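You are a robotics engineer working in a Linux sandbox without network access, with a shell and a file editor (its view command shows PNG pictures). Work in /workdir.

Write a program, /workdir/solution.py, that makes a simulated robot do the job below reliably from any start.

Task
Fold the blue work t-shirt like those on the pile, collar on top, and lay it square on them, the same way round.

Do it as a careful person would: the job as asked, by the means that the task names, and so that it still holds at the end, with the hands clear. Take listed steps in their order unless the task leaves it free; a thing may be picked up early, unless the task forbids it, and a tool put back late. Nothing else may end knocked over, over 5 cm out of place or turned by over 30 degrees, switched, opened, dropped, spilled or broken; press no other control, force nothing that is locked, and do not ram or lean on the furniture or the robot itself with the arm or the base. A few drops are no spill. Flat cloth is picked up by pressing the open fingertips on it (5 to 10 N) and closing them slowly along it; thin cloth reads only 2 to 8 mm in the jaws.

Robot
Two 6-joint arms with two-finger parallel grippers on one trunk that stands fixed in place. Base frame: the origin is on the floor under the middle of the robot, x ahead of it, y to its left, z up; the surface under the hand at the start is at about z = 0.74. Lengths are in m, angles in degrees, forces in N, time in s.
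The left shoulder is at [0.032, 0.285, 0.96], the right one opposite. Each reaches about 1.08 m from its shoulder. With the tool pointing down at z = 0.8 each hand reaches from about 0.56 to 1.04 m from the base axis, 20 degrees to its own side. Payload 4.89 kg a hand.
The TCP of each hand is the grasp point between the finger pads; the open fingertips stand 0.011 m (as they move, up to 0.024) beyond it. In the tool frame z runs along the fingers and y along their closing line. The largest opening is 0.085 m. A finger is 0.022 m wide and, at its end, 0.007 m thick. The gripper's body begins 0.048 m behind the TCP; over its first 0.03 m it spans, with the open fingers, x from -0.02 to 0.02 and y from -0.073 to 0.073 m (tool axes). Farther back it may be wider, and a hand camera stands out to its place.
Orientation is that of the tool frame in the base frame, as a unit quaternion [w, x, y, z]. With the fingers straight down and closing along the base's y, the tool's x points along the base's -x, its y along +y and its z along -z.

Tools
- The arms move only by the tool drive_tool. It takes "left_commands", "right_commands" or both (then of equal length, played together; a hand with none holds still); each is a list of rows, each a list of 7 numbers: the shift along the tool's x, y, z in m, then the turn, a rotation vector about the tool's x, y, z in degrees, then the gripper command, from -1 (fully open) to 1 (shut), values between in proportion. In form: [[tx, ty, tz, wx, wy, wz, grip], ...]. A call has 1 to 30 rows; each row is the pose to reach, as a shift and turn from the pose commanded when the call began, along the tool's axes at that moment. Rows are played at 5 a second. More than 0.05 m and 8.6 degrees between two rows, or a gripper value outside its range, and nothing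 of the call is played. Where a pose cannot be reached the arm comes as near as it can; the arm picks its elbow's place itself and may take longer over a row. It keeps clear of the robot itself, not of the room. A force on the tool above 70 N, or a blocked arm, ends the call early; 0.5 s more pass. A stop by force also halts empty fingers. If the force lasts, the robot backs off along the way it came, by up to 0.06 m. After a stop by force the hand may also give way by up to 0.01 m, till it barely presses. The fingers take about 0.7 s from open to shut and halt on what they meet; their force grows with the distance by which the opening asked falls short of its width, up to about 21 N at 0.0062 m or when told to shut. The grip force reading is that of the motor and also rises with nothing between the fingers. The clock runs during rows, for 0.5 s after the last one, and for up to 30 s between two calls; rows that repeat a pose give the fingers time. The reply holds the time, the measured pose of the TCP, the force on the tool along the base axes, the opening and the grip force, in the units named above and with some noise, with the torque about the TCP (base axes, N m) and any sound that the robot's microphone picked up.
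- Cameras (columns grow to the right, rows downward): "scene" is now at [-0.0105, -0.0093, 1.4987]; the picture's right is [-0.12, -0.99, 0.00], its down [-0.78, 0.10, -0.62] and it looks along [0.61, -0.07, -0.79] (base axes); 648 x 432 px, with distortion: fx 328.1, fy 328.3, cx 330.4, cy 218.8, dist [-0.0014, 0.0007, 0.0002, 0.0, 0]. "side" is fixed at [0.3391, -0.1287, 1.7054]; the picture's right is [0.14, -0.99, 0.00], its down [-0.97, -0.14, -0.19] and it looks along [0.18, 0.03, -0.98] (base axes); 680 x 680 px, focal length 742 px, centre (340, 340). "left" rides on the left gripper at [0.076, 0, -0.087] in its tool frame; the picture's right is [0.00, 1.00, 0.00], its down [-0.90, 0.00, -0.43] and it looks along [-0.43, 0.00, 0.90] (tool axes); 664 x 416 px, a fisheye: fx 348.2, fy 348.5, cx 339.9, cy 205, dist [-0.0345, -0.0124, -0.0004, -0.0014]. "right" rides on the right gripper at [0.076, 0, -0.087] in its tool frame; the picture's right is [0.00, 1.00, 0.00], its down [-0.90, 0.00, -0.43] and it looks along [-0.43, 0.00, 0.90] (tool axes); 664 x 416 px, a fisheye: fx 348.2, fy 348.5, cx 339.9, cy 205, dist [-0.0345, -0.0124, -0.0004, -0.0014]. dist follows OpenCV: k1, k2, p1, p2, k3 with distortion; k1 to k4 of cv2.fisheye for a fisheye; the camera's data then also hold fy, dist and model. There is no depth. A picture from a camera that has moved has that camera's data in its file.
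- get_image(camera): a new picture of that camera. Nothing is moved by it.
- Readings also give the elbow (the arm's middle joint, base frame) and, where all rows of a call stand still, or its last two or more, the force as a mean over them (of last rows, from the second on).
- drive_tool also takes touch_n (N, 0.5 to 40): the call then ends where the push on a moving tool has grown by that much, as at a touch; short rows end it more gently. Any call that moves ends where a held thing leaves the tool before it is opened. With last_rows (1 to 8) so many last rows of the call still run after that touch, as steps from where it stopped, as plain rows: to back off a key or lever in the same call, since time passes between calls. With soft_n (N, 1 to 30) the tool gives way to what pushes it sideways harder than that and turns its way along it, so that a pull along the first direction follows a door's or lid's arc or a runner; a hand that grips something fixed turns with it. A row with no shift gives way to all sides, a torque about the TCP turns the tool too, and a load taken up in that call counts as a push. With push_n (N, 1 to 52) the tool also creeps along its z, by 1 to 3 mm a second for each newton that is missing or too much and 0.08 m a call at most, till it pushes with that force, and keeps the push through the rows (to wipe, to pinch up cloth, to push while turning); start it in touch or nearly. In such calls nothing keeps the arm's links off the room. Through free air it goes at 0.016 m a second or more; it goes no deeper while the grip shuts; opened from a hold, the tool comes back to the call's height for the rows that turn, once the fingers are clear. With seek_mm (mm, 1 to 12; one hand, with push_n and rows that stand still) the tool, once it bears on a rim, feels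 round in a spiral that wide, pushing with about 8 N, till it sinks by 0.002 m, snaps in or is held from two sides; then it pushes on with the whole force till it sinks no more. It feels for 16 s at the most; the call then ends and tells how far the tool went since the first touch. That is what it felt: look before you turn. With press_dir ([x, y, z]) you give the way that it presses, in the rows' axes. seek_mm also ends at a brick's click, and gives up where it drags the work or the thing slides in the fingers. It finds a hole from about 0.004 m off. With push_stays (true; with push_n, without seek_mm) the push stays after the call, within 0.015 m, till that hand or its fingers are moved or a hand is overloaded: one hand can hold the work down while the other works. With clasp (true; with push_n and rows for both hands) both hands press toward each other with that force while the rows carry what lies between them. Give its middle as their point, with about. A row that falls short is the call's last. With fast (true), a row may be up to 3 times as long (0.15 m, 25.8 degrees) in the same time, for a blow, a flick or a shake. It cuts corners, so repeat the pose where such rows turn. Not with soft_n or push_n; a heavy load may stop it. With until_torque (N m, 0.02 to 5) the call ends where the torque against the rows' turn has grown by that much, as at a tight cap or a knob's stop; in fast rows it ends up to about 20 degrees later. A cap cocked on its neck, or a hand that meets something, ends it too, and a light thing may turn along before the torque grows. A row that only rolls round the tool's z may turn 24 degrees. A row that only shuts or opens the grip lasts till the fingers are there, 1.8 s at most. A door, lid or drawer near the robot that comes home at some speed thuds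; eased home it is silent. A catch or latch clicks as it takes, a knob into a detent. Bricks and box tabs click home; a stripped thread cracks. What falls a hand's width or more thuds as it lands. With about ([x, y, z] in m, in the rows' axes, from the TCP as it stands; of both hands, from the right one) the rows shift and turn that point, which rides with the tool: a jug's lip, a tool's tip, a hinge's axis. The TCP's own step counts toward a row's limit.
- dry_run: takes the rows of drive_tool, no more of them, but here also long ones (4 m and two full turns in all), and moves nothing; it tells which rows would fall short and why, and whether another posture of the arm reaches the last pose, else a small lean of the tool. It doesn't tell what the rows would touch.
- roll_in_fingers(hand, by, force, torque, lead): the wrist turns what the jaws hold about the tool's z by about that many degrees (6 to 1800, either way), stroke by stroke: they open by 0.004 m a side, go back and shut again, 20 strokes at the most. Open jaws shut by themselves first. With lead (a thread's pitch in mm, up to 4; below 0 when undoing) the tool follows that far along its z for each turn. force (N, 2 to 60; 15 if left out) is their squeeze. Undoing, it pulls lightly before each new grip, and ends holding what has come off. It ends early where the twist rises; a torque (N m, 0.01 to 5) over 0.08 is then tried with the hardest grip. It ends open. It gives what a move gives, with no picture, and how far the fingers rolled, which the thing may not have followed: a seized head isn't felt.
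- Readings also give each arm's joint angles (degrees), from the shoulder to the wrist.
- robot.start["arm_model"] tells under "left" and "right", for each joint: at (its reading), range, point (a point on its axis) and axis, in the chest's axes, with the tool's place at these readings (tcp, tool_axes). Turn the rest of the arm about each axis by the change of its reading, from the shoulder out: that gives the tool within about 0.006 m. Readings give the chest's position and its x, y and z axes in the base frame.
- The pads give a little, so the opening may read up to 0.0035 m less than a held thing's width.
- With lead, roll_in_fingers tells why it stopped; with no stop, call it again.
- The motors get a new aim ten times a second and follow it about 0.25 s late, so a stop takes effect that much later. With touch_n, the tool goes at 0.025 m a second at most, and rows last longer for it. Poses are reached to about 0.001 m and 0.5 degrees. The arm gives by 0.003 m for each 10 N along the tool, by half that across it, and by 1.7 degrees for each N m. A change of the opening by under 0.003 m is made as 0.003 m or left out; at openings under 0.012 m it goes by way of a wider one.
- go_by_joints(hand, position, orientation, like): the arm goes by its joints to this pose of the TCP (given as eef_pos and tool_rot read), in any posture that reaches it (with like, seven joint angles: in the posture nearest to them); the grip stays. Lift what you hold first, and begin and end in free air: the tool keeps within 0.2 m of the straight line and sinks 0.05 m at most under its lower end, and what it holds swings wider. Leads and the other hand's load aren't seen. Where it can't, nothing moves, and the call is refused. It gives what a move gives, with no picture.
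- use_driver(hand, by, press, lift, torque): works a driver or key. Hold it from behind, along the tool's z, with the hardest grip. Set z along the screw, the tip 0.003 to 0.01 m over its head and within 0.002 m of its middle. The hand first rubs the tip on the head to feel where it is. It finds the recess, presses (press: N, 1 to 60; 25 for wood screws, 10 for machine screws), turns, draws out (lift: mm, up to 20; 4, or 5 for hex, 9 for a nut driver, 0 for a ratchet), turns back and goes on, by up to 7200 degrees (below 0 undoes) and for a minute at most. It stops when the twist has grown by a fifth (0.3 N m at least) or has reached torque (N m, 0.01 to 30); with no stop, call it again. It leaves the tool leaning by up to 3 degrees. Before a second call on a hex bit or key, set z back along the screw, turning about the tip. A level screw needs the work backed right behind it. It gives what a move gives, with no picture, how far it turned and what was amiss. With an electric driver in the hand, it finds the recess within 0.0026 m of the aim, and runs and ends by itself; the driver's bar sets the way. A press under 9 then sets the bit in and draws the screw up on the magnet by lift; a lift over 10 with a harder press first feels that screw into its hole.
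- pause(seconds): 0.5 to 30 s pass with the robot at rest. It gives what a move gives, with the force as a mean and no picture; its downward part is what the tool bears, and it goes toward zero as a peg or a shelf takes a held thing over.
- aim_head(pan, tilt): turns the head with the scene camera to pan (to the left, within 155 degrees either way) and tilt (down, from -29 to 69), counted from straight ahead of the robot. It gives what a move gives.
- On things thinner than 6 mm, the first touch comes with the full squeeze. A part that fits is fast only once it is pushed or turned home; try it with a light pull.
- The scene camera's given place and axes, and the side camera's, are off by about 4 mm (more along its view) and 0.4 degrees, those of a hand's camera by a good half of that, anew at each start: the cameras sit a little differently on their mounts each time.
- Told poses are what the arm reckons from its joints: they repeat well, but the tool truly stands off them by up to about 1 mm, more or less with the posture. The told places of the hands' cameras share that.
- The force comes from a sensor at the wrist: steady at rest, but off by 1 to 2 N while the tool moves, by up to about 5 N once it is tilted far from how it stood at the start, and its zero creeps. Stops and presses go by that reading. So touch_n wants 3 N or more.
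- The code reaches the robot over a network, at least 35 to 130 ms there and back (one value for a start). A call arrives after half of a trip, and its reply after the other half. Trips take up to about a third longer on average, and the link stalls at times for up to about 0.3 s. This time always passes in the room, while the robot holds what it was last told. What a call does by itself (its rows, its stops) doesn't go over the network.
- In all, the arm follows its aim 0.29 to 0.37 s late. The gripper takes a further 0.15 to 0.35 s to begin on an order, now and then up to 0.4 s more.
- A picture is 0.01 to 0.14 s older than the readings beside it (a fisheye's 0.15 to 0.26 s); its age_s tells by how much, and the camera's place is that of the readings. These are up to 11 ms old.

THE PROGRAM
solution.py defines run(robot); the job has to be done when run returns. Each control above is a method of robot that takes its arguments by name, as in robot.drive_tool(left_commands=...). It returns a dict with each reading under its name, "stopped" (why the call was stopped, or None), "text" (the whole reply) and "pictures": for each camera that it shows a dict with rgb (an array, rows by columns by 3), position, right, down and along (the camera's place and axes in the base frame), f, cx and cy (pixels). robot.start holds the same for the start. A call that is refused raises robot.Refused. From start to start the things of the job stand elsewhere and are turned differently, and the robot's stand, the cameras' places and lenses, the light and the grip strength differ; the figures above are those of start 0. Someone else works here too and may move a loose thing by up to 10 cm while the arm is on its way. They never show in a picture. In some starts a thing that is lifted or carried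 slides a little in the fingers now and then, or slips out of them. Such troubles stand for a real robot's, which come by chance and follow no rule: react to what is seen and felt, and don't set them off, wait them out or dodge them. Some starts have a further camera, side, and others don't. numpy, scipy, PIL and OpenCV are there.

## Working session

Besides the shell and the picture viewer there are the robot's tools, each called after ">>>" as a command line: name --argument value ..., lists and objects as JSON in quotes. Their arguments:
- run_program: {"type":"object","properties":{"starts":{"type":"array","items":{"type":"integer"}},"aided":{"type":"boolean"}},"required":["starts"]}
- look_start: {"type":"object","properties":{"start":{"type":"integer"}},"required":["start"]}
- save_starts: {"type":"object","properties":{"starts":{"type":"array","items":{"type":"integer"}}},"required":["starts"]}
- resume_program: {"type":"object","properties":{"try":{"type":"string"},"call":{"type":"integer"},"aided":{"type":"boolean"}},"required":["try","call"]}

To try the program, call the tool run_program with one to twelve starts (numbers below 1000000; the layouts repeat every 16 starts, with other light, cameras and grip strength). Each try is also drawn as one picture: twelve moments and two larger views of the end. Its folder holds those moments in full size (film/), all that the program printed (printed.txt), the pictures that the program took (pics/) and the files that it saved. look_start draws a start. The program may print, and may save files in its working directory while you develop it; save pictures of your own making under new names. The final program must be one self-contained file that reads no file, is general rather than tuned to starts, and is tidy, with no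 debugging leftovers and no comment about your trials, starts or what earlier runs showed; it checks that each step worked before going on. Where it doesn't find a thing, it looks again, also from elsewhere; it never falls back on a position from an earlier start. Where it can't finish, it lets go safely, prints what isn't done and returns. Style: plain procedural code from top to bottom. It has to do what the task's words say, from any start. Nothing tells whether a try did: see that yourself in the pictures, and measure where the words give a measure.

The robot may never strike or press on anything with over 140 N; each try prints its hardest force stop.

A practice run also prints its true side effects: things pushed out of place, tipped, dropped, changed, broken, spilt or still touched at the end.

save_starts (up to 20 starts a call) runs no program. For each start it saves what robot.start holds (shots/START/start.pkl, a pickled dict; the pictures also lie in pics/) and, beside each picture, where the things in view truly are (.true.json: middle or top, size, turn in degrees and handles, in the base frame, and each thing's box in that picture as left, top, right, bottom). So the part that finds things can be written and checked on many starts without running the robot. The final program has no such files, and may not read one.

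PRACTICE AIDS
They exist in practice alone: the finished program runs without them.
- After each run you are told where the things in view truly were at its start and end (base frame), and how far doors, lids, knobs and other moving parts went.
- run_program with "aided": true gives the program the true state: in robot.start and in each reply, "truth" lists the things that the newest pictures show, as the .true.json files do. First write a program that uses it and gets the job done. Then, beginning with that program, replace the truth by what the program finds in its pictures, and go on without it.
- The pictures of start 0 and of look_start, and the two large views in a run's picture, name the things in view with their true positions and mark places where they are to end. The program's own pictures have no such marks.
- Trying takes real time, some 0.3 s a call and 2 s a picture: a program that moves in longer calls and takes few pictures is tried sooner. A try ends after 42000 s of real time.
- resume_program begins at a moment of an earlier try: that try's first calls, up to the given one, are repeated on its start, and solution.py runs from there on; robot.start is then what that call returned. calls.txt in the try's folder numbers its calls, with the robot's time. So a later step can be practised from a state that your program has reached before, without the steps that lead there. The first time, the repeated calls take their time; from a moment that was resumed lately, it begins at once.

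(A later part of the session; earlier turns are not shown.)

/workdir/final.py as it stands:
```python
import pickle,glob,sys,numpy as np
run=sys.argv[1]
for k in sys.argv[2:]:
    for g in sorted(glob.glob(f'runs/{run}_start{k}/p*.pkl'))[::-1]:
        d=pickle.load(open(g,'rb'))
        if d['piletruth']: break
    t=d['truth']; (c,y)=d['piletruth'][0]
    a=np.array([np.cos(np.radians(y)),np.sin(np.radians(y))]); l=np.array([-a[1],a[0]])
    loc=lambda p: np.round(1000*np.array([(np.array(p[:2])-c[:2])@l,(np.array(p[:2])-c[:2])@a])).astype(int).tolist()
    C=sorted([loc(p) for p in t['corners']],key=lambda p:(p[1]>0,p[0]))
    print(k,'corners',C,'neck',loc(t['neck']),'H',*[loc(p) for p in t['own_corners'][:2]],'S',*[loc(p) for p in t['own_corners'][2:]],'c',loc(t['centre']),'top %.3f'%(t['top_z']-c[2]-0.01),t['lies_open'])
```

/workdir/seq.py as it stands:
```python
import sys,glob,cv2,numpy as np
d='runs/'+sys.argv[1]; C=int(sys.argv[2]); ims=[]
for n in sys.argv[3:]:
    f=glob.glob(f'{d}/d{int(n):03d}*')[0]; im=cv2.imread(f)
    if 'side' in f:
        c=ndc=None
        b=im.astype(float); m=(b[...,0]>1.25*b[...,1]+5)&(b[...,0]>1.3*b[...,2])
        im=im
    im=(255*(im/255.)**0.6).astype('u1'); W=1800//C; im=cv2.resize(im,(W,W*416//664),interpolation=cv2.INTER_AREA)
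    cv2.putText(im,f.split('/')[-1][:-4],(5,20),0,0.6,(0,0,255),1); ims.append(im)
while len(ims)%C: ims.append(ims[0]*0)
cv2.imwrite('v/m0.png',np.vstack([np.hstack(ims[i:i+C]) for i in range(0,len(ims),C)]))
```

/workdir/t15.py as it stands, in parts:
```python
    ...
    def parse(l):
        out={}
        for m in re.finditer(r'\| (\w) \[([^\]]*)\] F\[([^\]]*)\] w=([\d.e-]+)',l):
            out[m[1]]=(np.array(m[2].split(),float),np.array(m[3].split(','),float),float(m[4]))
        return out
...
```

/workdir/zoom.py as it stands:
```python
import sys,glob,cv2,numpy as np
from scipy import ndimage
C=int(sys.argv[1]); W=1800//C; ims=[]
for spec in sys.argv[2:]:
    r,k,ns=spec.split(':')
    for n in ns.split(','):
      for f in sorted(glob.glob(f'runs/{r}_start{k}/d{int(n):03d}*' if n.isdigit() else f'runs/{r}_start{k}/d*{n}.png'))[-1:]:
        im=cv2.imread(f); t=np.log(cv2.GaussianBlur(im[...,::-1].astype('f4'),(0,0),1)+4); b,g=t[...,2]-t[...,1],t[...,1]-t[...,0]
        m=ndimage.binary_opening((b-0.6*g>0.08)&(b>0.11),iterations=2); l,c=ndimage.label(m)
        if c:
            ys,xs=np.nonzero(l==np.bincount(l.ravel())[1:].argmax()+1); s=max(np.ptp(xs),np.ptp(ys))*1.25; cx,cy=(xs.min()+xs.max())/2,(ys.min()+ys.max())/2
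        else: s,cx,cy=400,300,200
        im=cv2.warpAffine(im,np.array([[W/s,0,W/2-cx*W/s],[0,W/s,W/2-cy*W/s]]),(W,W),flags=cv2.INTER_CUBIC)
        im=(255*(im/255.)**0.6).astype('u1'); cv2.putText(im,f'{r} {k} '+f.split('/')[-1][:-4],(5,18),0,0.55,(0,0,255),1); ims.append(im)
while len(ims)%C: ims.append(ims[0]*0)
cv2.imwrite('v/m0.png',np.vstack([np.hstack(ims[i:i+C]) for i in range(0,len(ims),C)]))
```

```bash
cd /workdir && python3 seq.py 031_start55 4 18 19 22 23 24 25 26 27 28 29 20 31; awk '/^packet/{f=1} f{print} /^collar/{if(f)exit}' runs/031_start55/log.txt | grep -v truth | cut -c1-200
```

```text
packet hang 0.231 [0.228, 0.226, 0.224, 0.22, 0.214, 0.212, 0.212, 0.208, 0.206]
t=270.3 n=19 real=383 | l [ 0.356 -0.383  1.062] F[-0.3, 0.5, -1.6] w=0.0072 | r [ 0.387 -0.618  1.067] F[0.3, 1.5, -0.9] w=0.0112
t=275.0 n=18 real=365 | l [ 0.598 -0.352  0.83 ] F[-2.2, 0.4, -0.2] w=0.0076 | r [ 0.628 -0.584  0.831] F[-1.2, 0.7, 0.2] w=0.0112
   pic 56 left
   pic 57 right
   pic 58 scene
sweep 0.035 left [-0.02 -0.35 -0.94] [-0.02 -0.35 -0.94] right [-0.08 -0.01 -1.  ] [-0.08 -0.01 -1.  ]
t=279.9 n=10 real=62 | l [ 0.65  -0.346  0.88 ] F[-0.6, 1.7, -0.7] w=0.0356 | r [ 0.68  -0.576  0.88 ] F[0.2, -0.4, -1.1] w=0.0353
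   pic 59 left
   pic 60 right
strokes -0.018 left [ 0.07 -0.5  -0.87] -262 right [ 0.  0. -1.] -262
t=283.6 n=8 real=41 | l [ 0.531 -0.367  0.814] F[-1.0, 1.3, 2.7] w=0.0029 | r [ 0.559 -0.584  0.812] F[0.3, 0.1, 7.2] w=0.0023
t=286.7 n=11 real=70 | l [ 0.575 -0.368  0.868] F[-0.3, 1.6, -0.2] w=0.0851 | r [ 0.605 -0.576  0.863] F[0.6, 0.3, -1.2] w=0.0851
   pic 61 left
   pic 62 right
t=288.7 n=5 real=25 | l [ 0.585 -0.36   0.812] F[-2.0, 1.3, 5.2] w=0.0032 | r [ 0.614 -0.576  0.811] F[-2.2, 2.3, 12.5] w=0.0043
t=291.4 n=10 real=62 | l [ 0.629 -0.36   0.867] F[-0.7, 1.7, -0.5] w=0.0851 | r [ 0.658 -0.57   0.863] F[0.1, 0.3, -0.5] w=0.0851
   pic 63 left
   pic 64 right
t=293.4 n=5 real=15 | l [ 0.638 -0.353  0.811] F[-1.1, 1.9, 3.5] w=0.004 | r [ 0.667 -0.568  0.813] F[-2.3, 2.6, 13.9] w=0.0032
t=296.1 n=10 real=60 | l [ 0.682 -0.353  0.868] F[-1.4, 1.5, -0.6] w=0.0851 | r [ 0.71  -0.563  0.86 ] F[0.7, 0.3, -0.8] w=0.0851
   pic 65 left
   pic 66 right
t=299.9 n=14 real=30 | l [0.419 0.62  1.048] F[-1.5, 0.5, -0.2] w=0.0452 | r [ 0.71  -0.563  0.86 ] F[0.4, 0.8, -0.3] w=0.0851
t=302.5 n=9 real=1 | l [0.419 0.62  1.048] F[-1.0, 0.3, -0.1] w=0.0452 | r [ 0.397 -0.502  1.14 ] F[0.6, -0.4, 0.2] w=0.0851
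   pic 67 right
top view [-0.142, -0.19] [0.152, 0.184] 528 [0.044, 0.034] -7.489
t=304.9 n=8 real=1 | l [0.419 0.62  1.048] F[-1.3, 0.5, -0.4] w=0.0452 | r [ 0.666 -0.466  0.94 ] F[0.5, -0.3, -0.3] w=0.0851
   pic 68 right
collar [-0.003, 0.25] 0.42807755
```

View /workdir/v/m0.png

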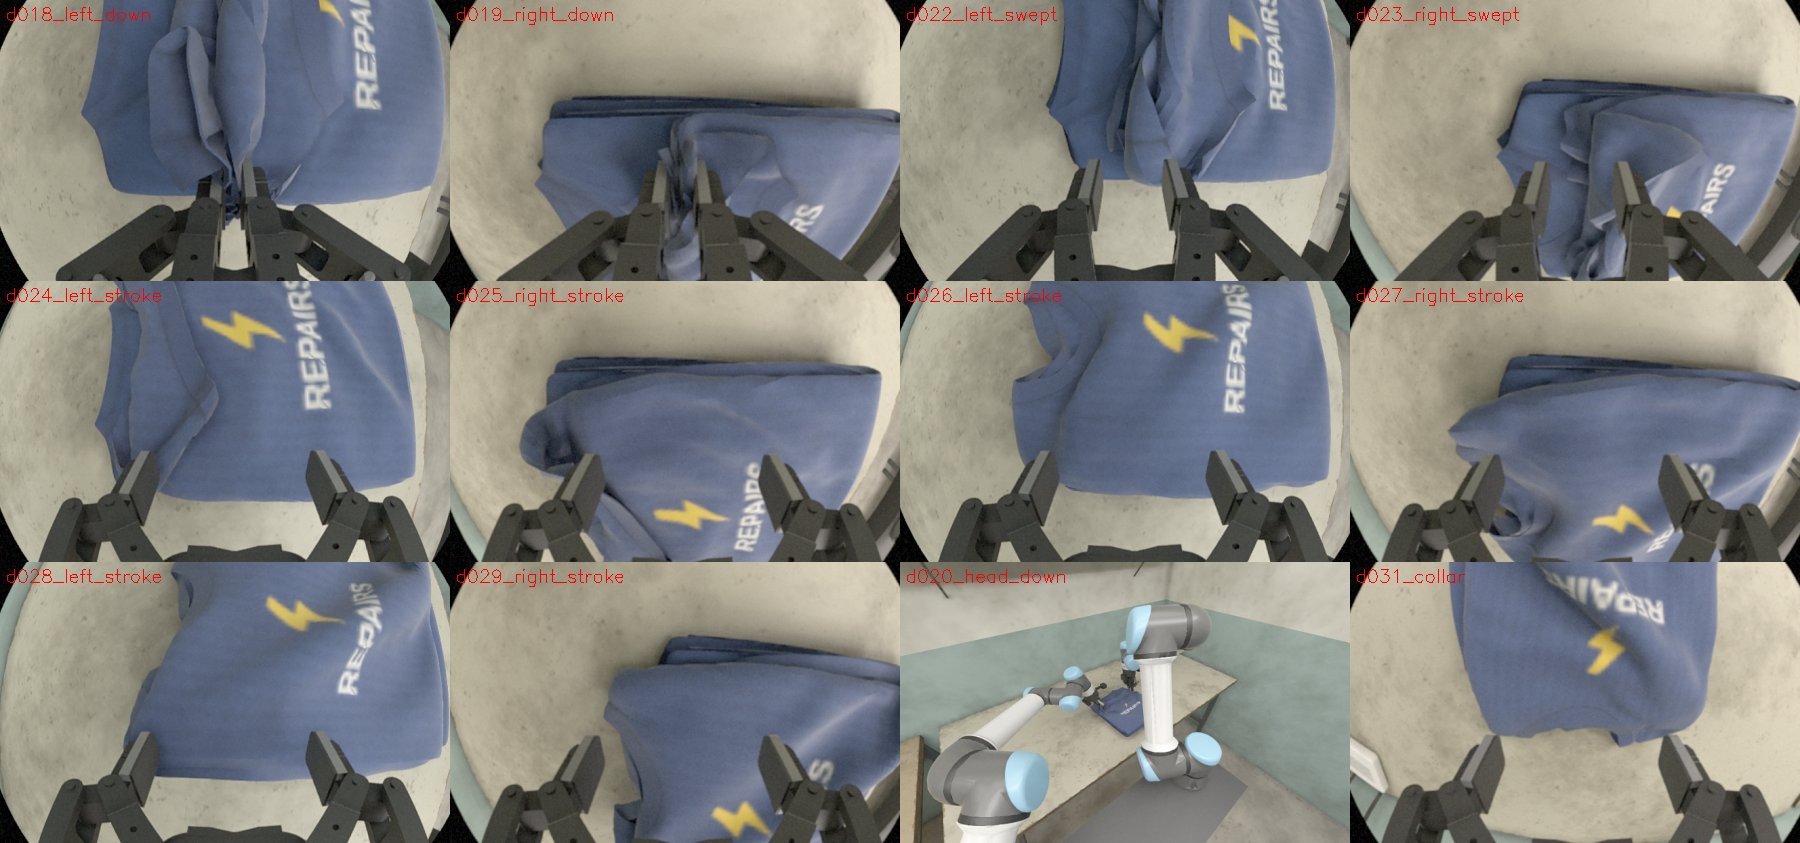

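```bash
cd /workdir && ls runs | tr '\n' ' '; echo; ls old old/*/ | head -60 | tr '\n' ' '; ls runs/031_start49 | grep -v -E "^(d|p)[0-9]"; ls sim
```

```text
002_start0 003_start0 004_start0 004_start13 004_start5 004_start9 005_start0 005_start11 005_start13 005_start5 005_start8 006_start12 007_start0 007_start11 007_start13 007_start15 007_start2 007_start5 007_start8 007_start9 008_start0 008_start1 008_start10 008_start14 008_start3 008_start4 008_start7 008_start8 009_start0 009_start14 009_start2 009_start9 010_start0 010_start14 010_start2 010_start9 011_start0 011_start1 011_start11 011_start13 011_start14 011_start15 011_start2 011_start3 011_start5 011_start6 011_start8 011_start9 012_start12 012_start14 012_start3 012_start4 013_start0 013_start1 013_start11 013_start13 013_start14 013_start2 013_start3 013_start5 013_start6 013_start7 013_start8 013_start9 014_start0 014_start1 014_start11 014_start13 014_start14 014_start2 014_start3 014_start5 014_start6 014_start7 014_start8 014_start9 015_start0 016_start1 017_start0 017_start1 017_start11 017_start13 017_start14 017_start2 017_start3 017_start5 017_start6 017_start7 017_start8 017_start9 018_start9 019_start9 020_start9 021_start0 021_start13 021_start2 021_start5 022_start5 023_start5 024_start17 024_start19 024_start23 024_start25 024_start29 025_start5 026_start32 026_start33 026_start35 026_start36 026_start38 026_start39 026_start40 026_start42 026_start43 026_start44 026_start46 026_start47 027_start5 028_start5 029_start5 030_start5 031_start48 031_start49 031_start51 031_start52 031_start53 031_start55 031_start56 031_start57 031_start58 031_start60 031_start62 031_start63 
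old: core.py dev014 dev015 dev019 dev020 dev021 dev022 dev024 dev025 dev026 dev029 dev030 fold.py fold_P.py grip.py shape.py solution_014.py solution_015.py spread.py spread_013.py survey.py  old/dev014/: core.py e1.py e2.py e3.py e4.py e5.py e6.py e7.py e8.py e9.py fold.py grip.py lib.py shape.py spread.py survey.py  old/dev015/: core.py e1.py e2.py e3.py e4.py e5.py e6.py e7.py e8.py e9.py fold.py grip.py lib.py shape.py spread.py survey.py  old/dev019/: calls.txt
film
film.png
log.txt
pics
printed.txt
solution.py
bot.py
c1.py
c2.py
cloth.py
e1.py
e2.py
e3.py
e4.py
e5.py
e6.py
ex.py
jit.py
r1.py
r2.py
r3.py
r4.py
r5.py
rig.py
```

```bash
cd /workdir && for f in runs/015_start0 runs/018_start9 runs/020_start9 runs/021_start5 runs/022_start5 runs/023_start5 runs/025_start5 runs/026_start32 runs/027_start5 runs/028_start5 runs/029_start5; do echo "=== $f"; python3 - $f/solution.py <<'E'
import ast,sys
t=ast.parse(open(sys.argv[1]).read()); on=False
for n in t.body:
    if isinstance(n,ast.FunctionDef):
        if n.name=='inspect_strip': on=True; continue
        if on and ast.get_docstring(n) and n.name not in('measure_pile','slide_pile','pile_in_reach','put_down','return_pile','goes_well','fold_and_stack','hanging_at','inspect_stack','find_shoulders','find_collar','inspect_packet'): print('  ',n.name,':',ast.get_docstring(n).split('\n')[0])
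E
done; cat sim/r2.py | head -50; python3 - old/fold_P.py <<'E'
import ast,sys
t=ast.parse(open(sys.argv[1]).read())
for n in t.body:
    if isinstance(n,ast.FunctionDef) and ast.get_docstring(n): print('  ',n.name,':',ast.get_docstring(n))
E
```

```text
=== runs/015_start0
=== runs/018_start9
   chest_plan : Which hand takes which shoulder, and how far the strip is drawn along first, so that both reach the fold's end well.
   fold_chest : Take the shoulders, draw the strip along and lay the chest over the hem; returns the packet's fit.
   draping : Poses that let the hanging packet down over the near edge of the pile and lay it on.
   lay_on_pile : Pinch the packet through all its layers at both long edges, just below the hem inside, lift it and lay it on the pile.
=== runs/020_start9
   hem_plan : Which hand takes which corner of the hem, so that both reach the fold's end best.
   fold_hem : Take the hem, draw the strip along by it and lay the lower part over the sleeves; returns the packet's fit.
   draping : Poses that let the hanging packet down over the near edge of the pile and lay it on.
   lay_on_pile : Pinch shoulders and hem together, lift the packet and let it down on the pile with its other face up.
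=== runs/021_start5
   hem_stations : The way of the hands that hold the hem: on by the pull, then up and over toward the collar.
   hem_plan : Which hand takes which corner of the hem, so that both have room all the way and lean the least.
   fold_hem : Take the hem, draw the strip along by it and lay the lower part over the sleeves; returns the packet's fit.
   draping : Poses that let the hanging packet down over the near edge of the pile and lay it on.
   lay_on_pile : Pinch shoulders and hem together, lift the packet and let it down on the pile with its other face up.
   top_view : The outline of the pile and the cells of the print on top of it, across and along the pile from its middle.
=== runs/022_start5
   hem_stations : The way of the hands that hold the hem: up, on by the pull, and over till they hover short of the shoulders.
   fold_hem : Lay the hem over the sleeves up to the shoulders and take those into the jaws as well; returns the length from there to the fold.
   draping : Poses that let the hanging packet down over the near edge of the pile and lay it on.
   lay_on_pile : Lift the packet, whose fold lies at this bearing from the hands, and let it down on the pile with its other face up.
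   top_view : The outline of the pile and the cells of the print on top of it, across and along the pile from its middle.
   stroke : Press both fingertips of the right hand lightly on the top layer at this place on the pile and draw it along.
   draw_collar : Draw the top layer smooth till its print lies over that of the shirt below.
=== runs/023_start5
   hem_stations : The way of the hands that hold the hem: up, on by the pull, and over till they hover short of the shoulders.
   fold_hem : Lay the hem over the sleeves up to the shoulders and take those into the jaws as well; returns the length from there to the fold.
   draping : Poses that let the hanging packet down over the near edge of the pile and lay it on.
   lay_on_pile : Lift the packet, whose fold lies at this bearing from the hands, and let it down on the pile with its other face up.
   top_view : The outline of the pile and the cells of the print on top of it, across and along the pile from its middle.
   stroke : Press both fingertips of the right hand lightly on the top layer at this place on the pile and draw it along.
   draw_collar : Draw the top layer smooth till its print lies over that of the shirt below.
=== runs/025_start5
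   hem_stations : The way of the hands that hold the hem: up, on by the pull, and over till they hover short of the shoulders.
   fold_hem : Lay the hem over the sleeves, so far short of the shoulders that the shirt gets as long as those on the pile; returns its fit.
   take_fold : Pinch the fold of the packet near both its ends.
   draping : Stations that let the hanging packet down over the far edge of the pile and trail it to the near one.
   lay_on_pile : Lift the packet by its fold, which lies at this bearing from its collar, and let it down on the pile with its other face up.
   on_top : Places on the pile, across and along it from its middle, and what the picture shows there.
   top_view : The places that the pile covers and those of the print on top of it.
   stroke : Press both fingertips of the right hand lightly on the top layer at this place on the pile and draw it along.
   draw_collar : Draw the slack out of the top layer till the collar lies over that of the shirt below.
=== runs/026_start32
   hem_stations : The way of the hands that hold the hem: up, on by the pull, and over till they hover short of the shoulders.
   lay_hem : Set the hem down short of the shoulders, open the fingers in front as far as those and gather them into the jaws as well.
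   fold_hem : Lay the hem over the sleeves up to the shoulders and take both; returns the packet's lengths below and above the jaws.
   draping : Poses that let the hanging packet down over the near edge of the pile and lay it on.
   lay_on_pile : Lift the packet, whose fold lies at this bearing from the hands, and let it down on the pile with its other face up.
   on_top : Places on the pile, across and along it from its middle, and what the picture shows there.
   top_view : The places that the pile covers and those of the print on top of it.
=== runs/027_start5
   hem_stations : The way of the hands that hold the hem: up, on by the pull, and over till they hover short of the shoulders.
   lay_hem : Set the hem down short of the shoulders, open the fingers in front as far as those and gather them into the jaws as well.
   fold_hem : Lay the hem over the sleeves up to the shoulders and take both; returns the packet's lengths below and above the jaws.
   draping : Poses that let the hanging packet down over the near edge of the pile and lay it on.
   lay_on_pile : Lift the packet, whose fold lies at this bearing from the hands, and let it down on the pile with its other face up.
   on_top : Places on the pile, across and along it from its middle, and what the picture shows there.
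   top_view : The places that the pile covers and those of the print on top of it.
=== runs/028_start5
   hem_stations : The way of the hands that hold the hem: up, on by the pull, and over till they hover short of the shoulders.
   lay_hem : Set the hem down short of the shoulders, open the fingers in front as far as those and gather them into the jaws as well.
   fold_hem : Lay the hem over the sleeves up to the shoulders and take both; returns the packet's lengths below and above the jaws.
   draping : Poses that let the hanging packet down on the pile, its fold as far out over the near edge as the packet is too short.
   shoulder_grasps : Places and turns for pinching the shoulders where they lie so far along the pile, or None.
   lay_on_pile : Lift the packet, whose fold lies at this bearing from the hands, and let it down on the pile with its other face up.
   draw_out : Take the shoulders alone and draw them on to the pile's end; the hem stays below, so the fold rolls up to the near edge.
   on_top : Places on the pile, across and along it from its middle, and what the picture shows there.
   top_view : The places that the pile covers and those of the print on top of it.
=== runs/029_start5
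   hem_stations : The way of the hands that hold the hem: up, on by the pull, and over till they hover short of the shoulders.
   lay_hem : Set the hem down short of the shoulders, open the fingers in front as far as those and gather them into the jaws as well.
   fold_hem : Lay the hem over the sleeves up to the shoulders and take both; returns the packet's lengths below and above the jaws.
   draping : Poses that let the hanging packet down on the pile, its fold as far out over the near edge as the packet is too short.
   shoulder_grasps : Places and turns for pinching the shoulders where they lie so far along the pile, or None.
   lay_on_pile : Lift the packet, whose fold lies at this bearing from the hands, and let it down on the pile with its other face up.
   draw_out : Take the shoulders alone and draw them on to the pile's end; the hem stays below, so the fold rolls up to the near edge.
   on_top : Places on the pile, across and along it from its middle, and what the picture shows there.
   top_view : The places that the pile covers and those of the print on top of it.
from bot import *
def one(seed):
    G,b,S=prepare(seed); t0=time.time()
    def spread():
        fit=np.array([max(b.bench['front']+0.3,0.7),min(b.bench['left']-0.05,0.48),-90.]); b.c.flat(fit); b.c.still=0
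        G['look_along'](fit,{"left": [-0.06, 0.28], "right": [-0.08, 0.8]},0.085); return fit
    G['spread_out']=spread; n=[0]
    def carried(*a):
        n[0]+=1
        if n[0] in (2,): b.snap('carry',kind='top')
        if n[0] in (4,): b.snap('carry',kind='front',size=0.6); b.snap('carry',kind='side',size=0.6)
    hook(G,'carry',after=carried); hook(G,'inspect_strip',before=lambda *a:(b.idle(1),b.snap('strip',size=0.8),b.c.X.__imul__([1,1,-1]),b.snap('below',size=0.8),b.c.X.__imul__([1,1,-1])))
    G['run'](b); b.snap('end',b.pile[:2],0.6); return b.film,f'{seed} t={b.t:.0f} real={time.time()-t0:.0f} {score(b)} {b.warn[:2]}'
batch(one,[0,1,5,6,11,13])
   grip_line : Middle, bearing (from the left hand to the right) and length of the line held, and the tools' yaws square to it.
   holding_line : Poses that hold a line of cloth of this span level at a height.
   set_free : Open the fingers, stroke the pinched ridges down along way and rise.
   strip_place : Where the near hem corner of the shirt is to lie once its sides are folded.
   fold_sides : Lift the shirt by its near fold line, lay its far side down and bring the front back over it; returns the strip's fit.
   inspect_strip : The two edge points of the hem fold, or None where the strip is not fit to go on the pile.
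   measure_pile : The pile's middle and the bearing of its collar end, from the right hand's camera above it.
   slide_pile : Push the pile sideways to the goal with both open fingertips against its foot.
   draping : Poses that let the collar down on the far edge of the pile and bring the hem fold to its near edge.
   pile_in_reach : The nearest place to the left at which both hands can drape the shirt on the pile.
   lay_on_pile : Lift the strip where its hem is to fold under, and drape it on the pile.
```

```bash
cd /workdir && for r in 018_start9 025_start5 027_start5 028_start5 029_start5 030_start5; do echo $r; ls runs/$r | grep "^d[0-9]" | tr '\n' ' '; echo; done
```

```text
018_start9
d001_flat.png d002_pulled.png d003_rolled.png d004_left_near.png d005_right_near.png d006_strip.png d007_chest.png d008_head_chest.png d009_side_chest.png d010_left_chest.png d011_right_chest.png d012_packet.png d013_head_trouble.png d014_side_trouble.png 
025_start5
d001_strip.png d002_pile.png d003_left_look.png d004_right_look.png d005_left_hem.png d006_right_hem.png d007_left_fold.png d008_right_fold.png d009_head_lifted.png d010_side_lifted.png d011_head_over.png d012_side_over.png d013_head_half.png d014_side_half.png d015_left_down.png d016_right_down.png d017_collar.png d018_pile.png d019_head_end.png d020_side_end.png 
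027_start5
d001_strip.png d002_pile.png d003_left_look.png d004_right_look.png d005_left_look.png d006_right_look.png d007_left_open.png d008_right_open.png d009_head_open.png d010_side_open.png d011_left_bit.png d012_right_bit.png d013_left_open.png d014_right_open.png d015_head_open.png d016_side_open.png d017_left_bit.png d018_right_bit.png d019_hang.png d020_left_down.png d021_right_down.png d022_head_down.png d023_side_down.png d024_left_swept.png d025_right_swept.png d026_pile.png d027_collar.png d028_head_end.png d029_side_end.png 
028_start5
d001_strip.png d002_pile.png d003_left_look.png d004_right_look.png d005_left_look.png d006_right_look.png d007_left_open.png d008_right_open.png d009_hang.png d010_left_down.png d011_right_down.png d012_head_down.png d013_side_down.png d014_left_swept.png d015_right_swept.png d016_left_again.png d017_right_again.png d018_head_end.png d019_side_end.png 
029_start5
d001_strip.png d002_pile.png d003_left_look.png d004_right_look.png d005_left_look.png d006_right_look.png d007_left_open.png d008_right_open.png d009_hang.png d010_left_down.png d011_right_down.png d012_head_down.png d013_side_down.png d014_left_swept.png d015_right_swept.png d016_left_again.png d017_right_again.png d018_left_lifted.png d019_right_lifted.png d020_left_drawn.png d021_right_drawn.png d022_left_done.png d023_right_done.png d024_pile.png d025_collar.png d026_head_end.png d027_side_end.png 
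030_start5
d001_strip.png d002_pile.png d003_left_look.png d004_right_look.png d005_left_look.png d006_right_look.png d007_left_open.png d008_right_open.png d009_hang.png d010_left_down.png d011_right_down.png d012_head_down.png d013_side_down.png d014_left_swept.png d015_right_swept.png d016_left_stroke.png d017_right_stroke.png d018_left_stroke.png d019_right_stroke.png d020_left_stroke.png d021_right_stroke.png d022_left_stroke.png d023_right_stroke.png d024_left_stroke.png d025_right_stroke.png d026_left_stroke.png d027_right_stroke.png d028_pile.png d029_collar.png d030_head_end.png d031_side_end.png 
```

```bash
cd /workdir && python3 zoom.py 6 018:9:9,14 025:5:9,11,14,18 027:5:26 026:32:pile 026:33:pile 026:36:pile 026:38:pile 026:39:pile 029:5:14,15,18,19,20,21,22,23,24,25 030:5:28 022:5:pile
```

```text
(no output)
```

View /workdir/v/m0.png

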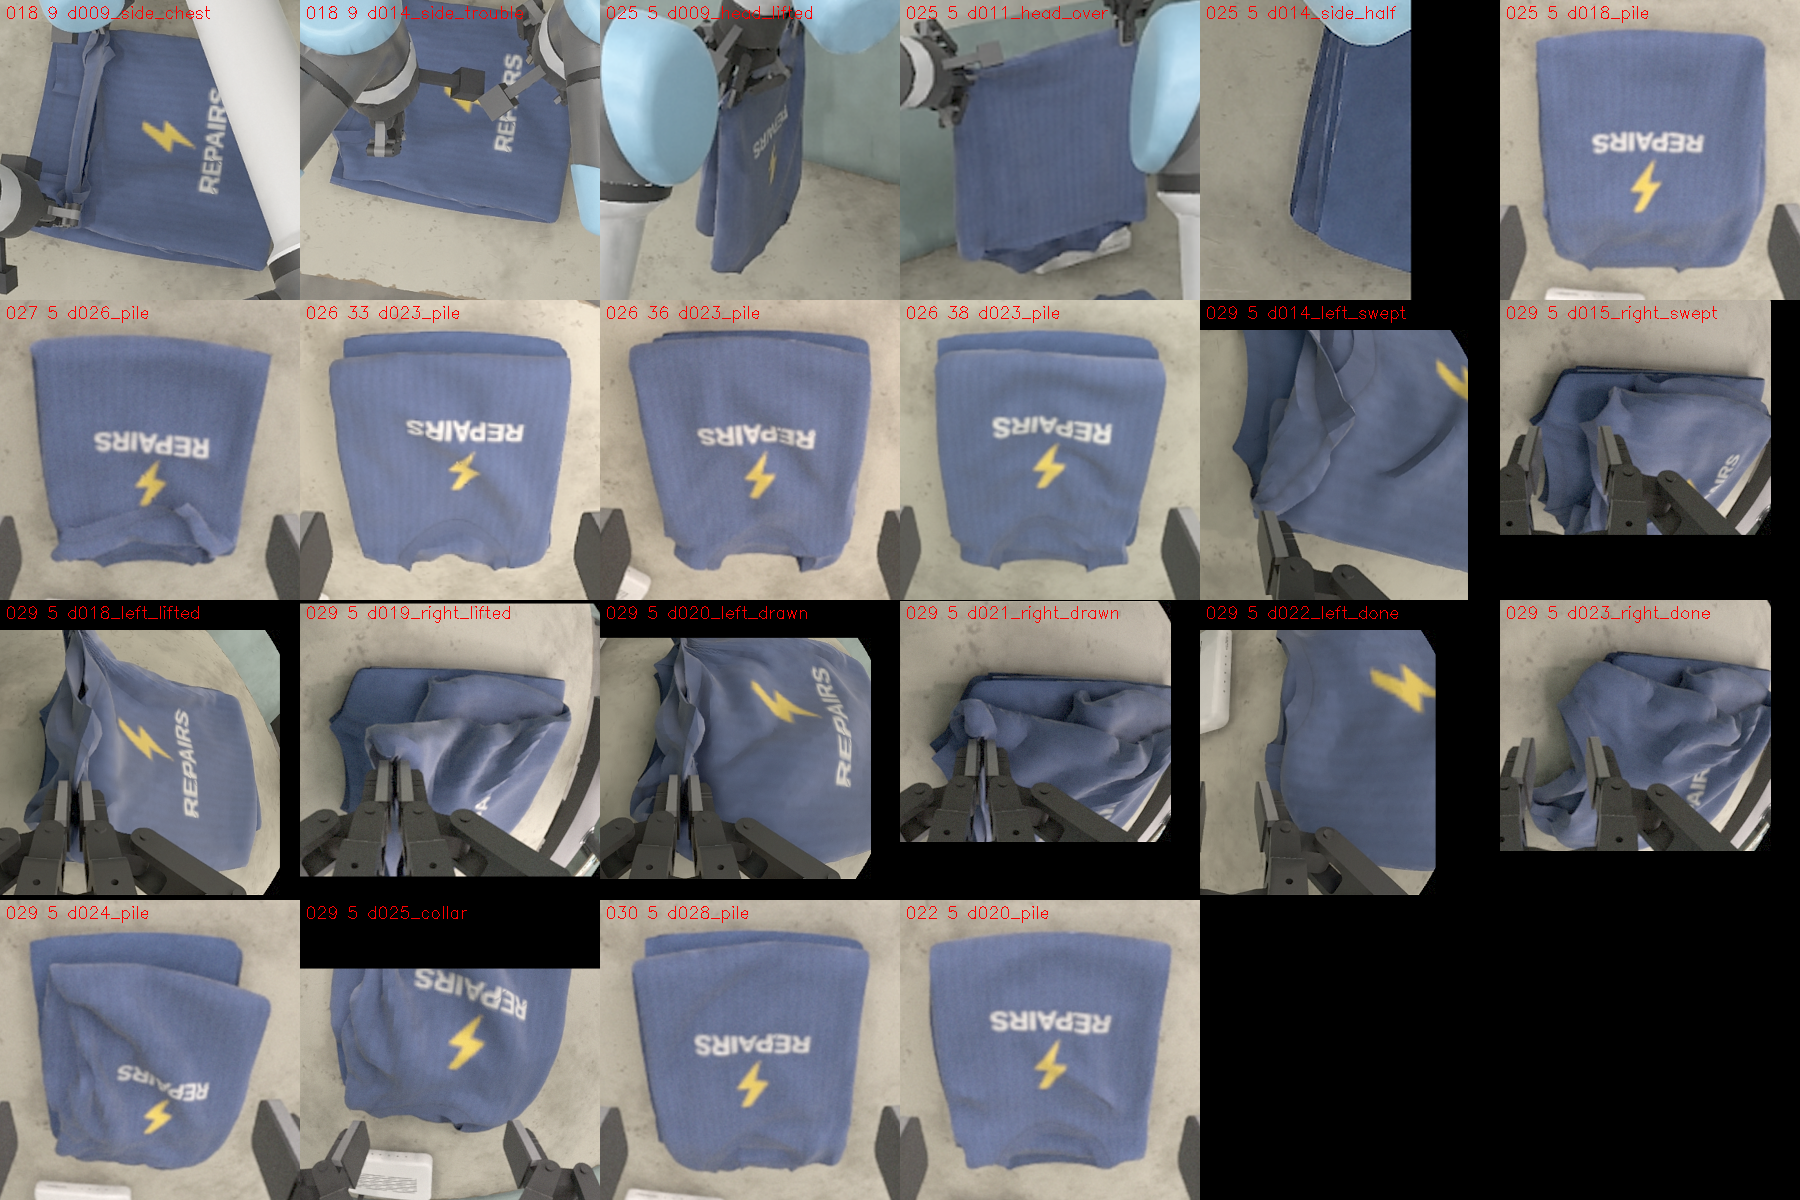

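```bash
cd /workdir && python3 final.py 025 5; python3 final.py 022 5; python3 final.py 030 5; python3 final.py 026 33 36 38 40 42 44 46 47 2>&1; grep -E "truth (right|scene)|^t=" runs/025_start5/log.txt | cut -c1-230 | tail -42; python3 seq.py 025_start5 3 5 6 9 11 13 15 16 17 19
```

```text
5 corners [[-131, -180], [136, -173], [-154, 151], [140, 163]] neck [-28, 190] H [120, 109] [-100, 98] S [-28, 98] [17, 114] c [-1, -9] top 0.044 0.33
5 corners [[-138, -181], [136, -181], [-147, 110], [131, 120]] neck [-5, 124] H [49, 127] [-61, 107] S [51, 9] [-57, 23] c [-7, -33] top 0.050 0.26
5 corners [[-140, -155], [134, -165], [-115, 182], [129, 156]] neck [-14, 175] H [95, 112] [-59, 127] S [55, 37] [-54, 74] c [-4, -4] top 0.045 0.29
33 corners [[-148, -151], [137, -158], [-137, 140], [144, 144]] neck [-4, 148] H [65, 144] [-80, 142] S [30, -8] [-37, -6] c [-2, -13] top 0.044 0.27
36 corners [[-162, -166], [123, -160], [-135, 152], [122, 147]] neck [3, 153] H [103, 111] [-63, 125] S [46, 46] [-48, 13] c [-8, -16] top 0.040 0.28
38 corners [[-128, -154], [141, -151], [-135, 145], [113, 161]] neck [-3, 163] H [14, 147] [-78, 119] S [39, 21] [-62, 22] c [-4, -11] top 0.046 0.26
40 corners [[-149, -159], [137, -156], [-122, 150], [148, 142]] neck [21, 147] H [60, 161] [-31, 148] S [37, 0] [-53, 15] c [2, -14] top 0.037 0.27
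42 corners [[-143, -151], [145, -173], [-123, 149], [136, 147]] neck [-5, 154] H [69, 106] [-87, 119] S [37, 2] [-48, 29] c [-2, -20] top 0.051 0.28
44 corners [[-121, -171], [153, -156], [-132, 144], [117, 163]] neck [-16, 148] H [25, 137] [-56, 141] S [51, 17] [-56, 37] c [1, -12] top 0.041 0.27
46 corners [[-129, -159], [147, -140], [-137, 152], [121, 153]] neck [-17, 160] H [14, 129] [-53, 133] S [53, 19] [-58, 37] c [0, -12] top 0.045 0.26
47 corners [[-140, -172], [141, -167], [-144, 127], [115, 145]] neck [-18, 130] H [28, 128] [-78, 126] S [46, -16] [-63, 14] c [-6, -28] top 0.044 0.26
t=160.7 n=3 real=1 | l [0.64  0.304 1.01 ] F[0.2, 0.0, -0.1] w=0.0851 | r [ 0.633 -0.186  1.01 ] F[0.3, -0.4, 0.1] w=0.0851
   truth right [[0.671, -0.214, 0.747], [0.567, -0.229, 0.763], [0.696, 0.298, 0.767], [0.576, 0.323, 0.745]] [0.619, 0.44, 0.742] 0.53 0.771
t=163.7 n=10 real=1 | l [0.64  0.304 1.009] F[-0.1, 0.0, 0.5] w=0.0851 | r [ 0.369 -0.465  1.137] F[0.5, 0.4, 0.7] w=0.0851
   truth right [[0.671, -0.214, 0.747], [0.567, -0.229, 0.763], [0.696, 0.298, 0.767], [0.576, 0.323, 0.745]] [0.619, 0.44, 0.742] 0.53 0.771
t=165.5 n=3 real=1 | l [0.64  0.304 1.009] F[0.0, -0.1, 0.3] w=0.0851 | r [ 0.372 -0.466  1.14 ] F[0.2, -0.1, 0.4] w=0.0851
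   truth right [[0.671, -0.214, 0.747], [0.567, -0.229, 0.763], [0.696, 0.298, 0.767], [0.576, 0.323, 0.745]] [0.619, 0.44, 0.742] 0.53 0.771
t=168.2 n=9 real=1 | l [ 0.736 -0.226  0.883] F[0.5, 0.4, 0.1] w=0.0453 | r [ 0.509 -0.224  0.884] F[1.2, -1.0, 0.9] w=0.0453
   truth right [[0.671, -0.214, 0.747], [0.567, -0.229, 0.763], [0.696, 0.298, 0.767], [0.576, 0.323, 0.745]] [0.619, 0.44, 0.742] 0.53 0.771
t=170.0 n=5 real=8 | l [ 0.738 -0.201  0.767] F[-1.0, 0.3, 6.6] w=0.0423 | r [ 0.51  -0.208  0.767] F[1.6, -0.5, 9.1] w=0.0428
t=173.1 n=5 real=40 | l [ 0.736 -0.182  0.769] F[-0.7, -1.0, 12.1] w=0.0069 | r [ 0.509 -0.188  0.769] F[1.8, -2.5, 11.9] w=0.006
t=178.3 n=21 real=63 | l [0.744 0.291 0.842] F[-0.6, -0.3, 0.6] w=0.0064 | r [0.512 0.282 0.842] F[1.0, 0.0, 0.7] w=0.006
   truth right [[0.69, 0.269, 0.837], [0.575, 0.273, 0.825], [0.697, 0.298, 0.767], [0.576, 0.323, 0.745]] [0.619, 0.44, 0.742] 0.3 0.844
t=180.3 n=5 real=23 | l [0.749 0.349 0.785] F[-0.8, -0.5, 0.7] w=0.0064 | r [0.518 0.343 0.787] F[0.5, -0.5, 1.5] w=0.006
t=183.4 n=12 real=32 | l [0.749 0.422 0.839] F[-0.2, 0.6, -0.2] w=0.0304 | r [0.514 0.411 0.839] F[1.2, -0.4, 0.1] w=0.0299
   truth right [[0.685, 0.4, 0.763], [0.584, 0.397, 0.753], [0.701, 0.317, 0.754], [0.577, 0.335, 0.745]] [0.619, 0.451, 0.742] 0.29 0.782
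t=185.8 n=7 real=1 | l [0.748 0.081 0.883] F[-1.4, 0.8, -0.2] w=0.0504 | r [0.521 0.083 0.882] F[0.5, -0.3, -0.1] w=0.0499
   truth right [[0.685, 0.4, 0.763], [0.584, 0.397, 0.753], [0.701, 0.317, 0.754], [0.577, 0.335, 0.745]] [0.619, 0.451, 0.742] 0.29 0.782
t=187.7 n=5 real=14 | l [0.749 0.119 0.769] F[-2.7, 0.6, 8.6] w=0.0508 | r [0.522 0.119 0.767] F[-1.1, 1.9, 11.5] w=0.0515
t=190.0 n=5 real=41 | l [0.75  0.141 0.772] F[-1.9, -4.2, 14.7] w=0.0071 | r [0.524 0.14  0.771] F[2.4, -5.9, 23.0] w=0.008
   truth right [[0.687, 0.396, 0.762], [0.583, 0.393, 0.752], [0.702, 0.314, 0.754], [0.577, 0.332, 0.745]] [0.619, 0.449, 0.742] 0.27 0.778
t=194.3 n=16 real=57 | l [0.748 0.308 1.196] F[-0.8, 0.0, -0.6] w=0.0069 | r [0.52  0.305 1.19 ] F[2.3, -0.2, -0.1] w=0.0071
   truth scene [[0.766, 0.339, 0.901], [0.572, 0.325, 0.889], [0.691, 0.316, 0.944], [0.611, 0.296, 0.915]] [0.621, 0.294, 0.819] 0.07 1.194
t=202.8 n=30 real=88 | l [ 0.734 -0.371  1.187] F[1.0, 1.1, -2.9] w=0.0064 | r [ 0.728 -0.613  1.205] F[0.2, 1.5, -1.0] w=0.0069
t=203.9 n=2 real=15 | l [ 0.736 -0.371  1.189] F[1.0, 0.5, -2.9] w=0.0064 | r [ 0.729 -0.613  1.205] F[0.3, 1.5, -0.1] w=0.0069
   truth scene [[0.744, -0.39, 0.898], [0.723, -0.587, 0.895], [0.749, -0.513, 0.925], [0.753, -0.478, 0.912]] [0.756, -0.518, 0.832] 0.07 1.204
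t=209.8 n=15 real=60 | l [ 0.548 -0.365  0.963] F[0.9, -0.5, -0.2] w=0.006 | r [ 0.534 -0.596  0.965] F[0.4, 1.2, 0.1] w=0.0069
   truth scene [[0.698, -0.391, 0.781], [0.67, -0.591, 0.784], [0.689, -0.519, 0.783], [0.707, -0.474, 0.781]] [0.745, -0.53, 0.743] 0.21 0.964
t=213.7 n=9 real=46 | l [ 0.406 -0.356  0.827] F[0.5, -1.3, 1.4] w=0.006 | r [ 0.385 -0.581  0.826] F[1.5, 1.5, 0.8] w=0.0071
   truth right [[0.658, -0.369, 0.781], [0.626, -0.587, 0.788], [0.633, -0.516, 0.801], [0.653, -0.473, 0.79]] [0.725, -0.525, 0.777] 0.31 0.825
t=216.6 n=10 real=32 | l [ 0.344 -0.35   0.878] F[-0.5, 0.9, 0.0] w=0.0352 | r [ 0.323 -0.574  0.878] F[-0.4, 0.3, 0.6] w=0.0352
t=221.0 n=14 real=2 | l [0.418 0.62  1.051] F[0.1, 0.1, 0.2] w=0.0453 | r [ 0.323 -0.574  0.877] F[0.1, -0.5, 0.3] w=0.0352
t=223.7 n=10 real=1 | l [0.418 0.62  1.051] F[-0.4, -0.1, 0.7] w=0.0453 | r [ 0.641 -0.491  0.94 ] F[0.2, -0.7, -0.3] w=0.0851
   truth right [[0.657, -0.369, 0.781], [0.627, -0.587, 0.787], [0.633, -0.515, 0.799], [0.653, -0.472, 0.788]] [0.725, -0.523, 0.778] 0.33 0.823
t=225.9 n=7 real=1 | l [0.419 0.62  1.051] F[0.0, 0.3, 0.7] w=0.0453 | r [ 0.371 -0.465  1.139] F[0.4, -0.6, -0.5] w=0.0851
   truth right [[0.657, -0.369, 0.781], [0.627, -0.587, 0.787], [0.633, -0.515, 0.799], [0.653, -0.472, 0.788]] [0.725, -0.523, 0.778] 0.33 0.823
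t=227.3 n=3 real=1 | l [0.42 0.62 1.05] F[0.0, 0.1, 0.3] w=0.0453 | r [ 0.42  -0.4    1.051] F[0.6, -0.2, 0.0] w=0.0453
   truth scene [[0.657, -0.369, 0.781], [0.627, -0.587, 0.787], [0.633, -0.515, 0.799], [0.653, -0.472, 0.788]] [0.725, -0.523, 0.778] 0.33 0.823
```

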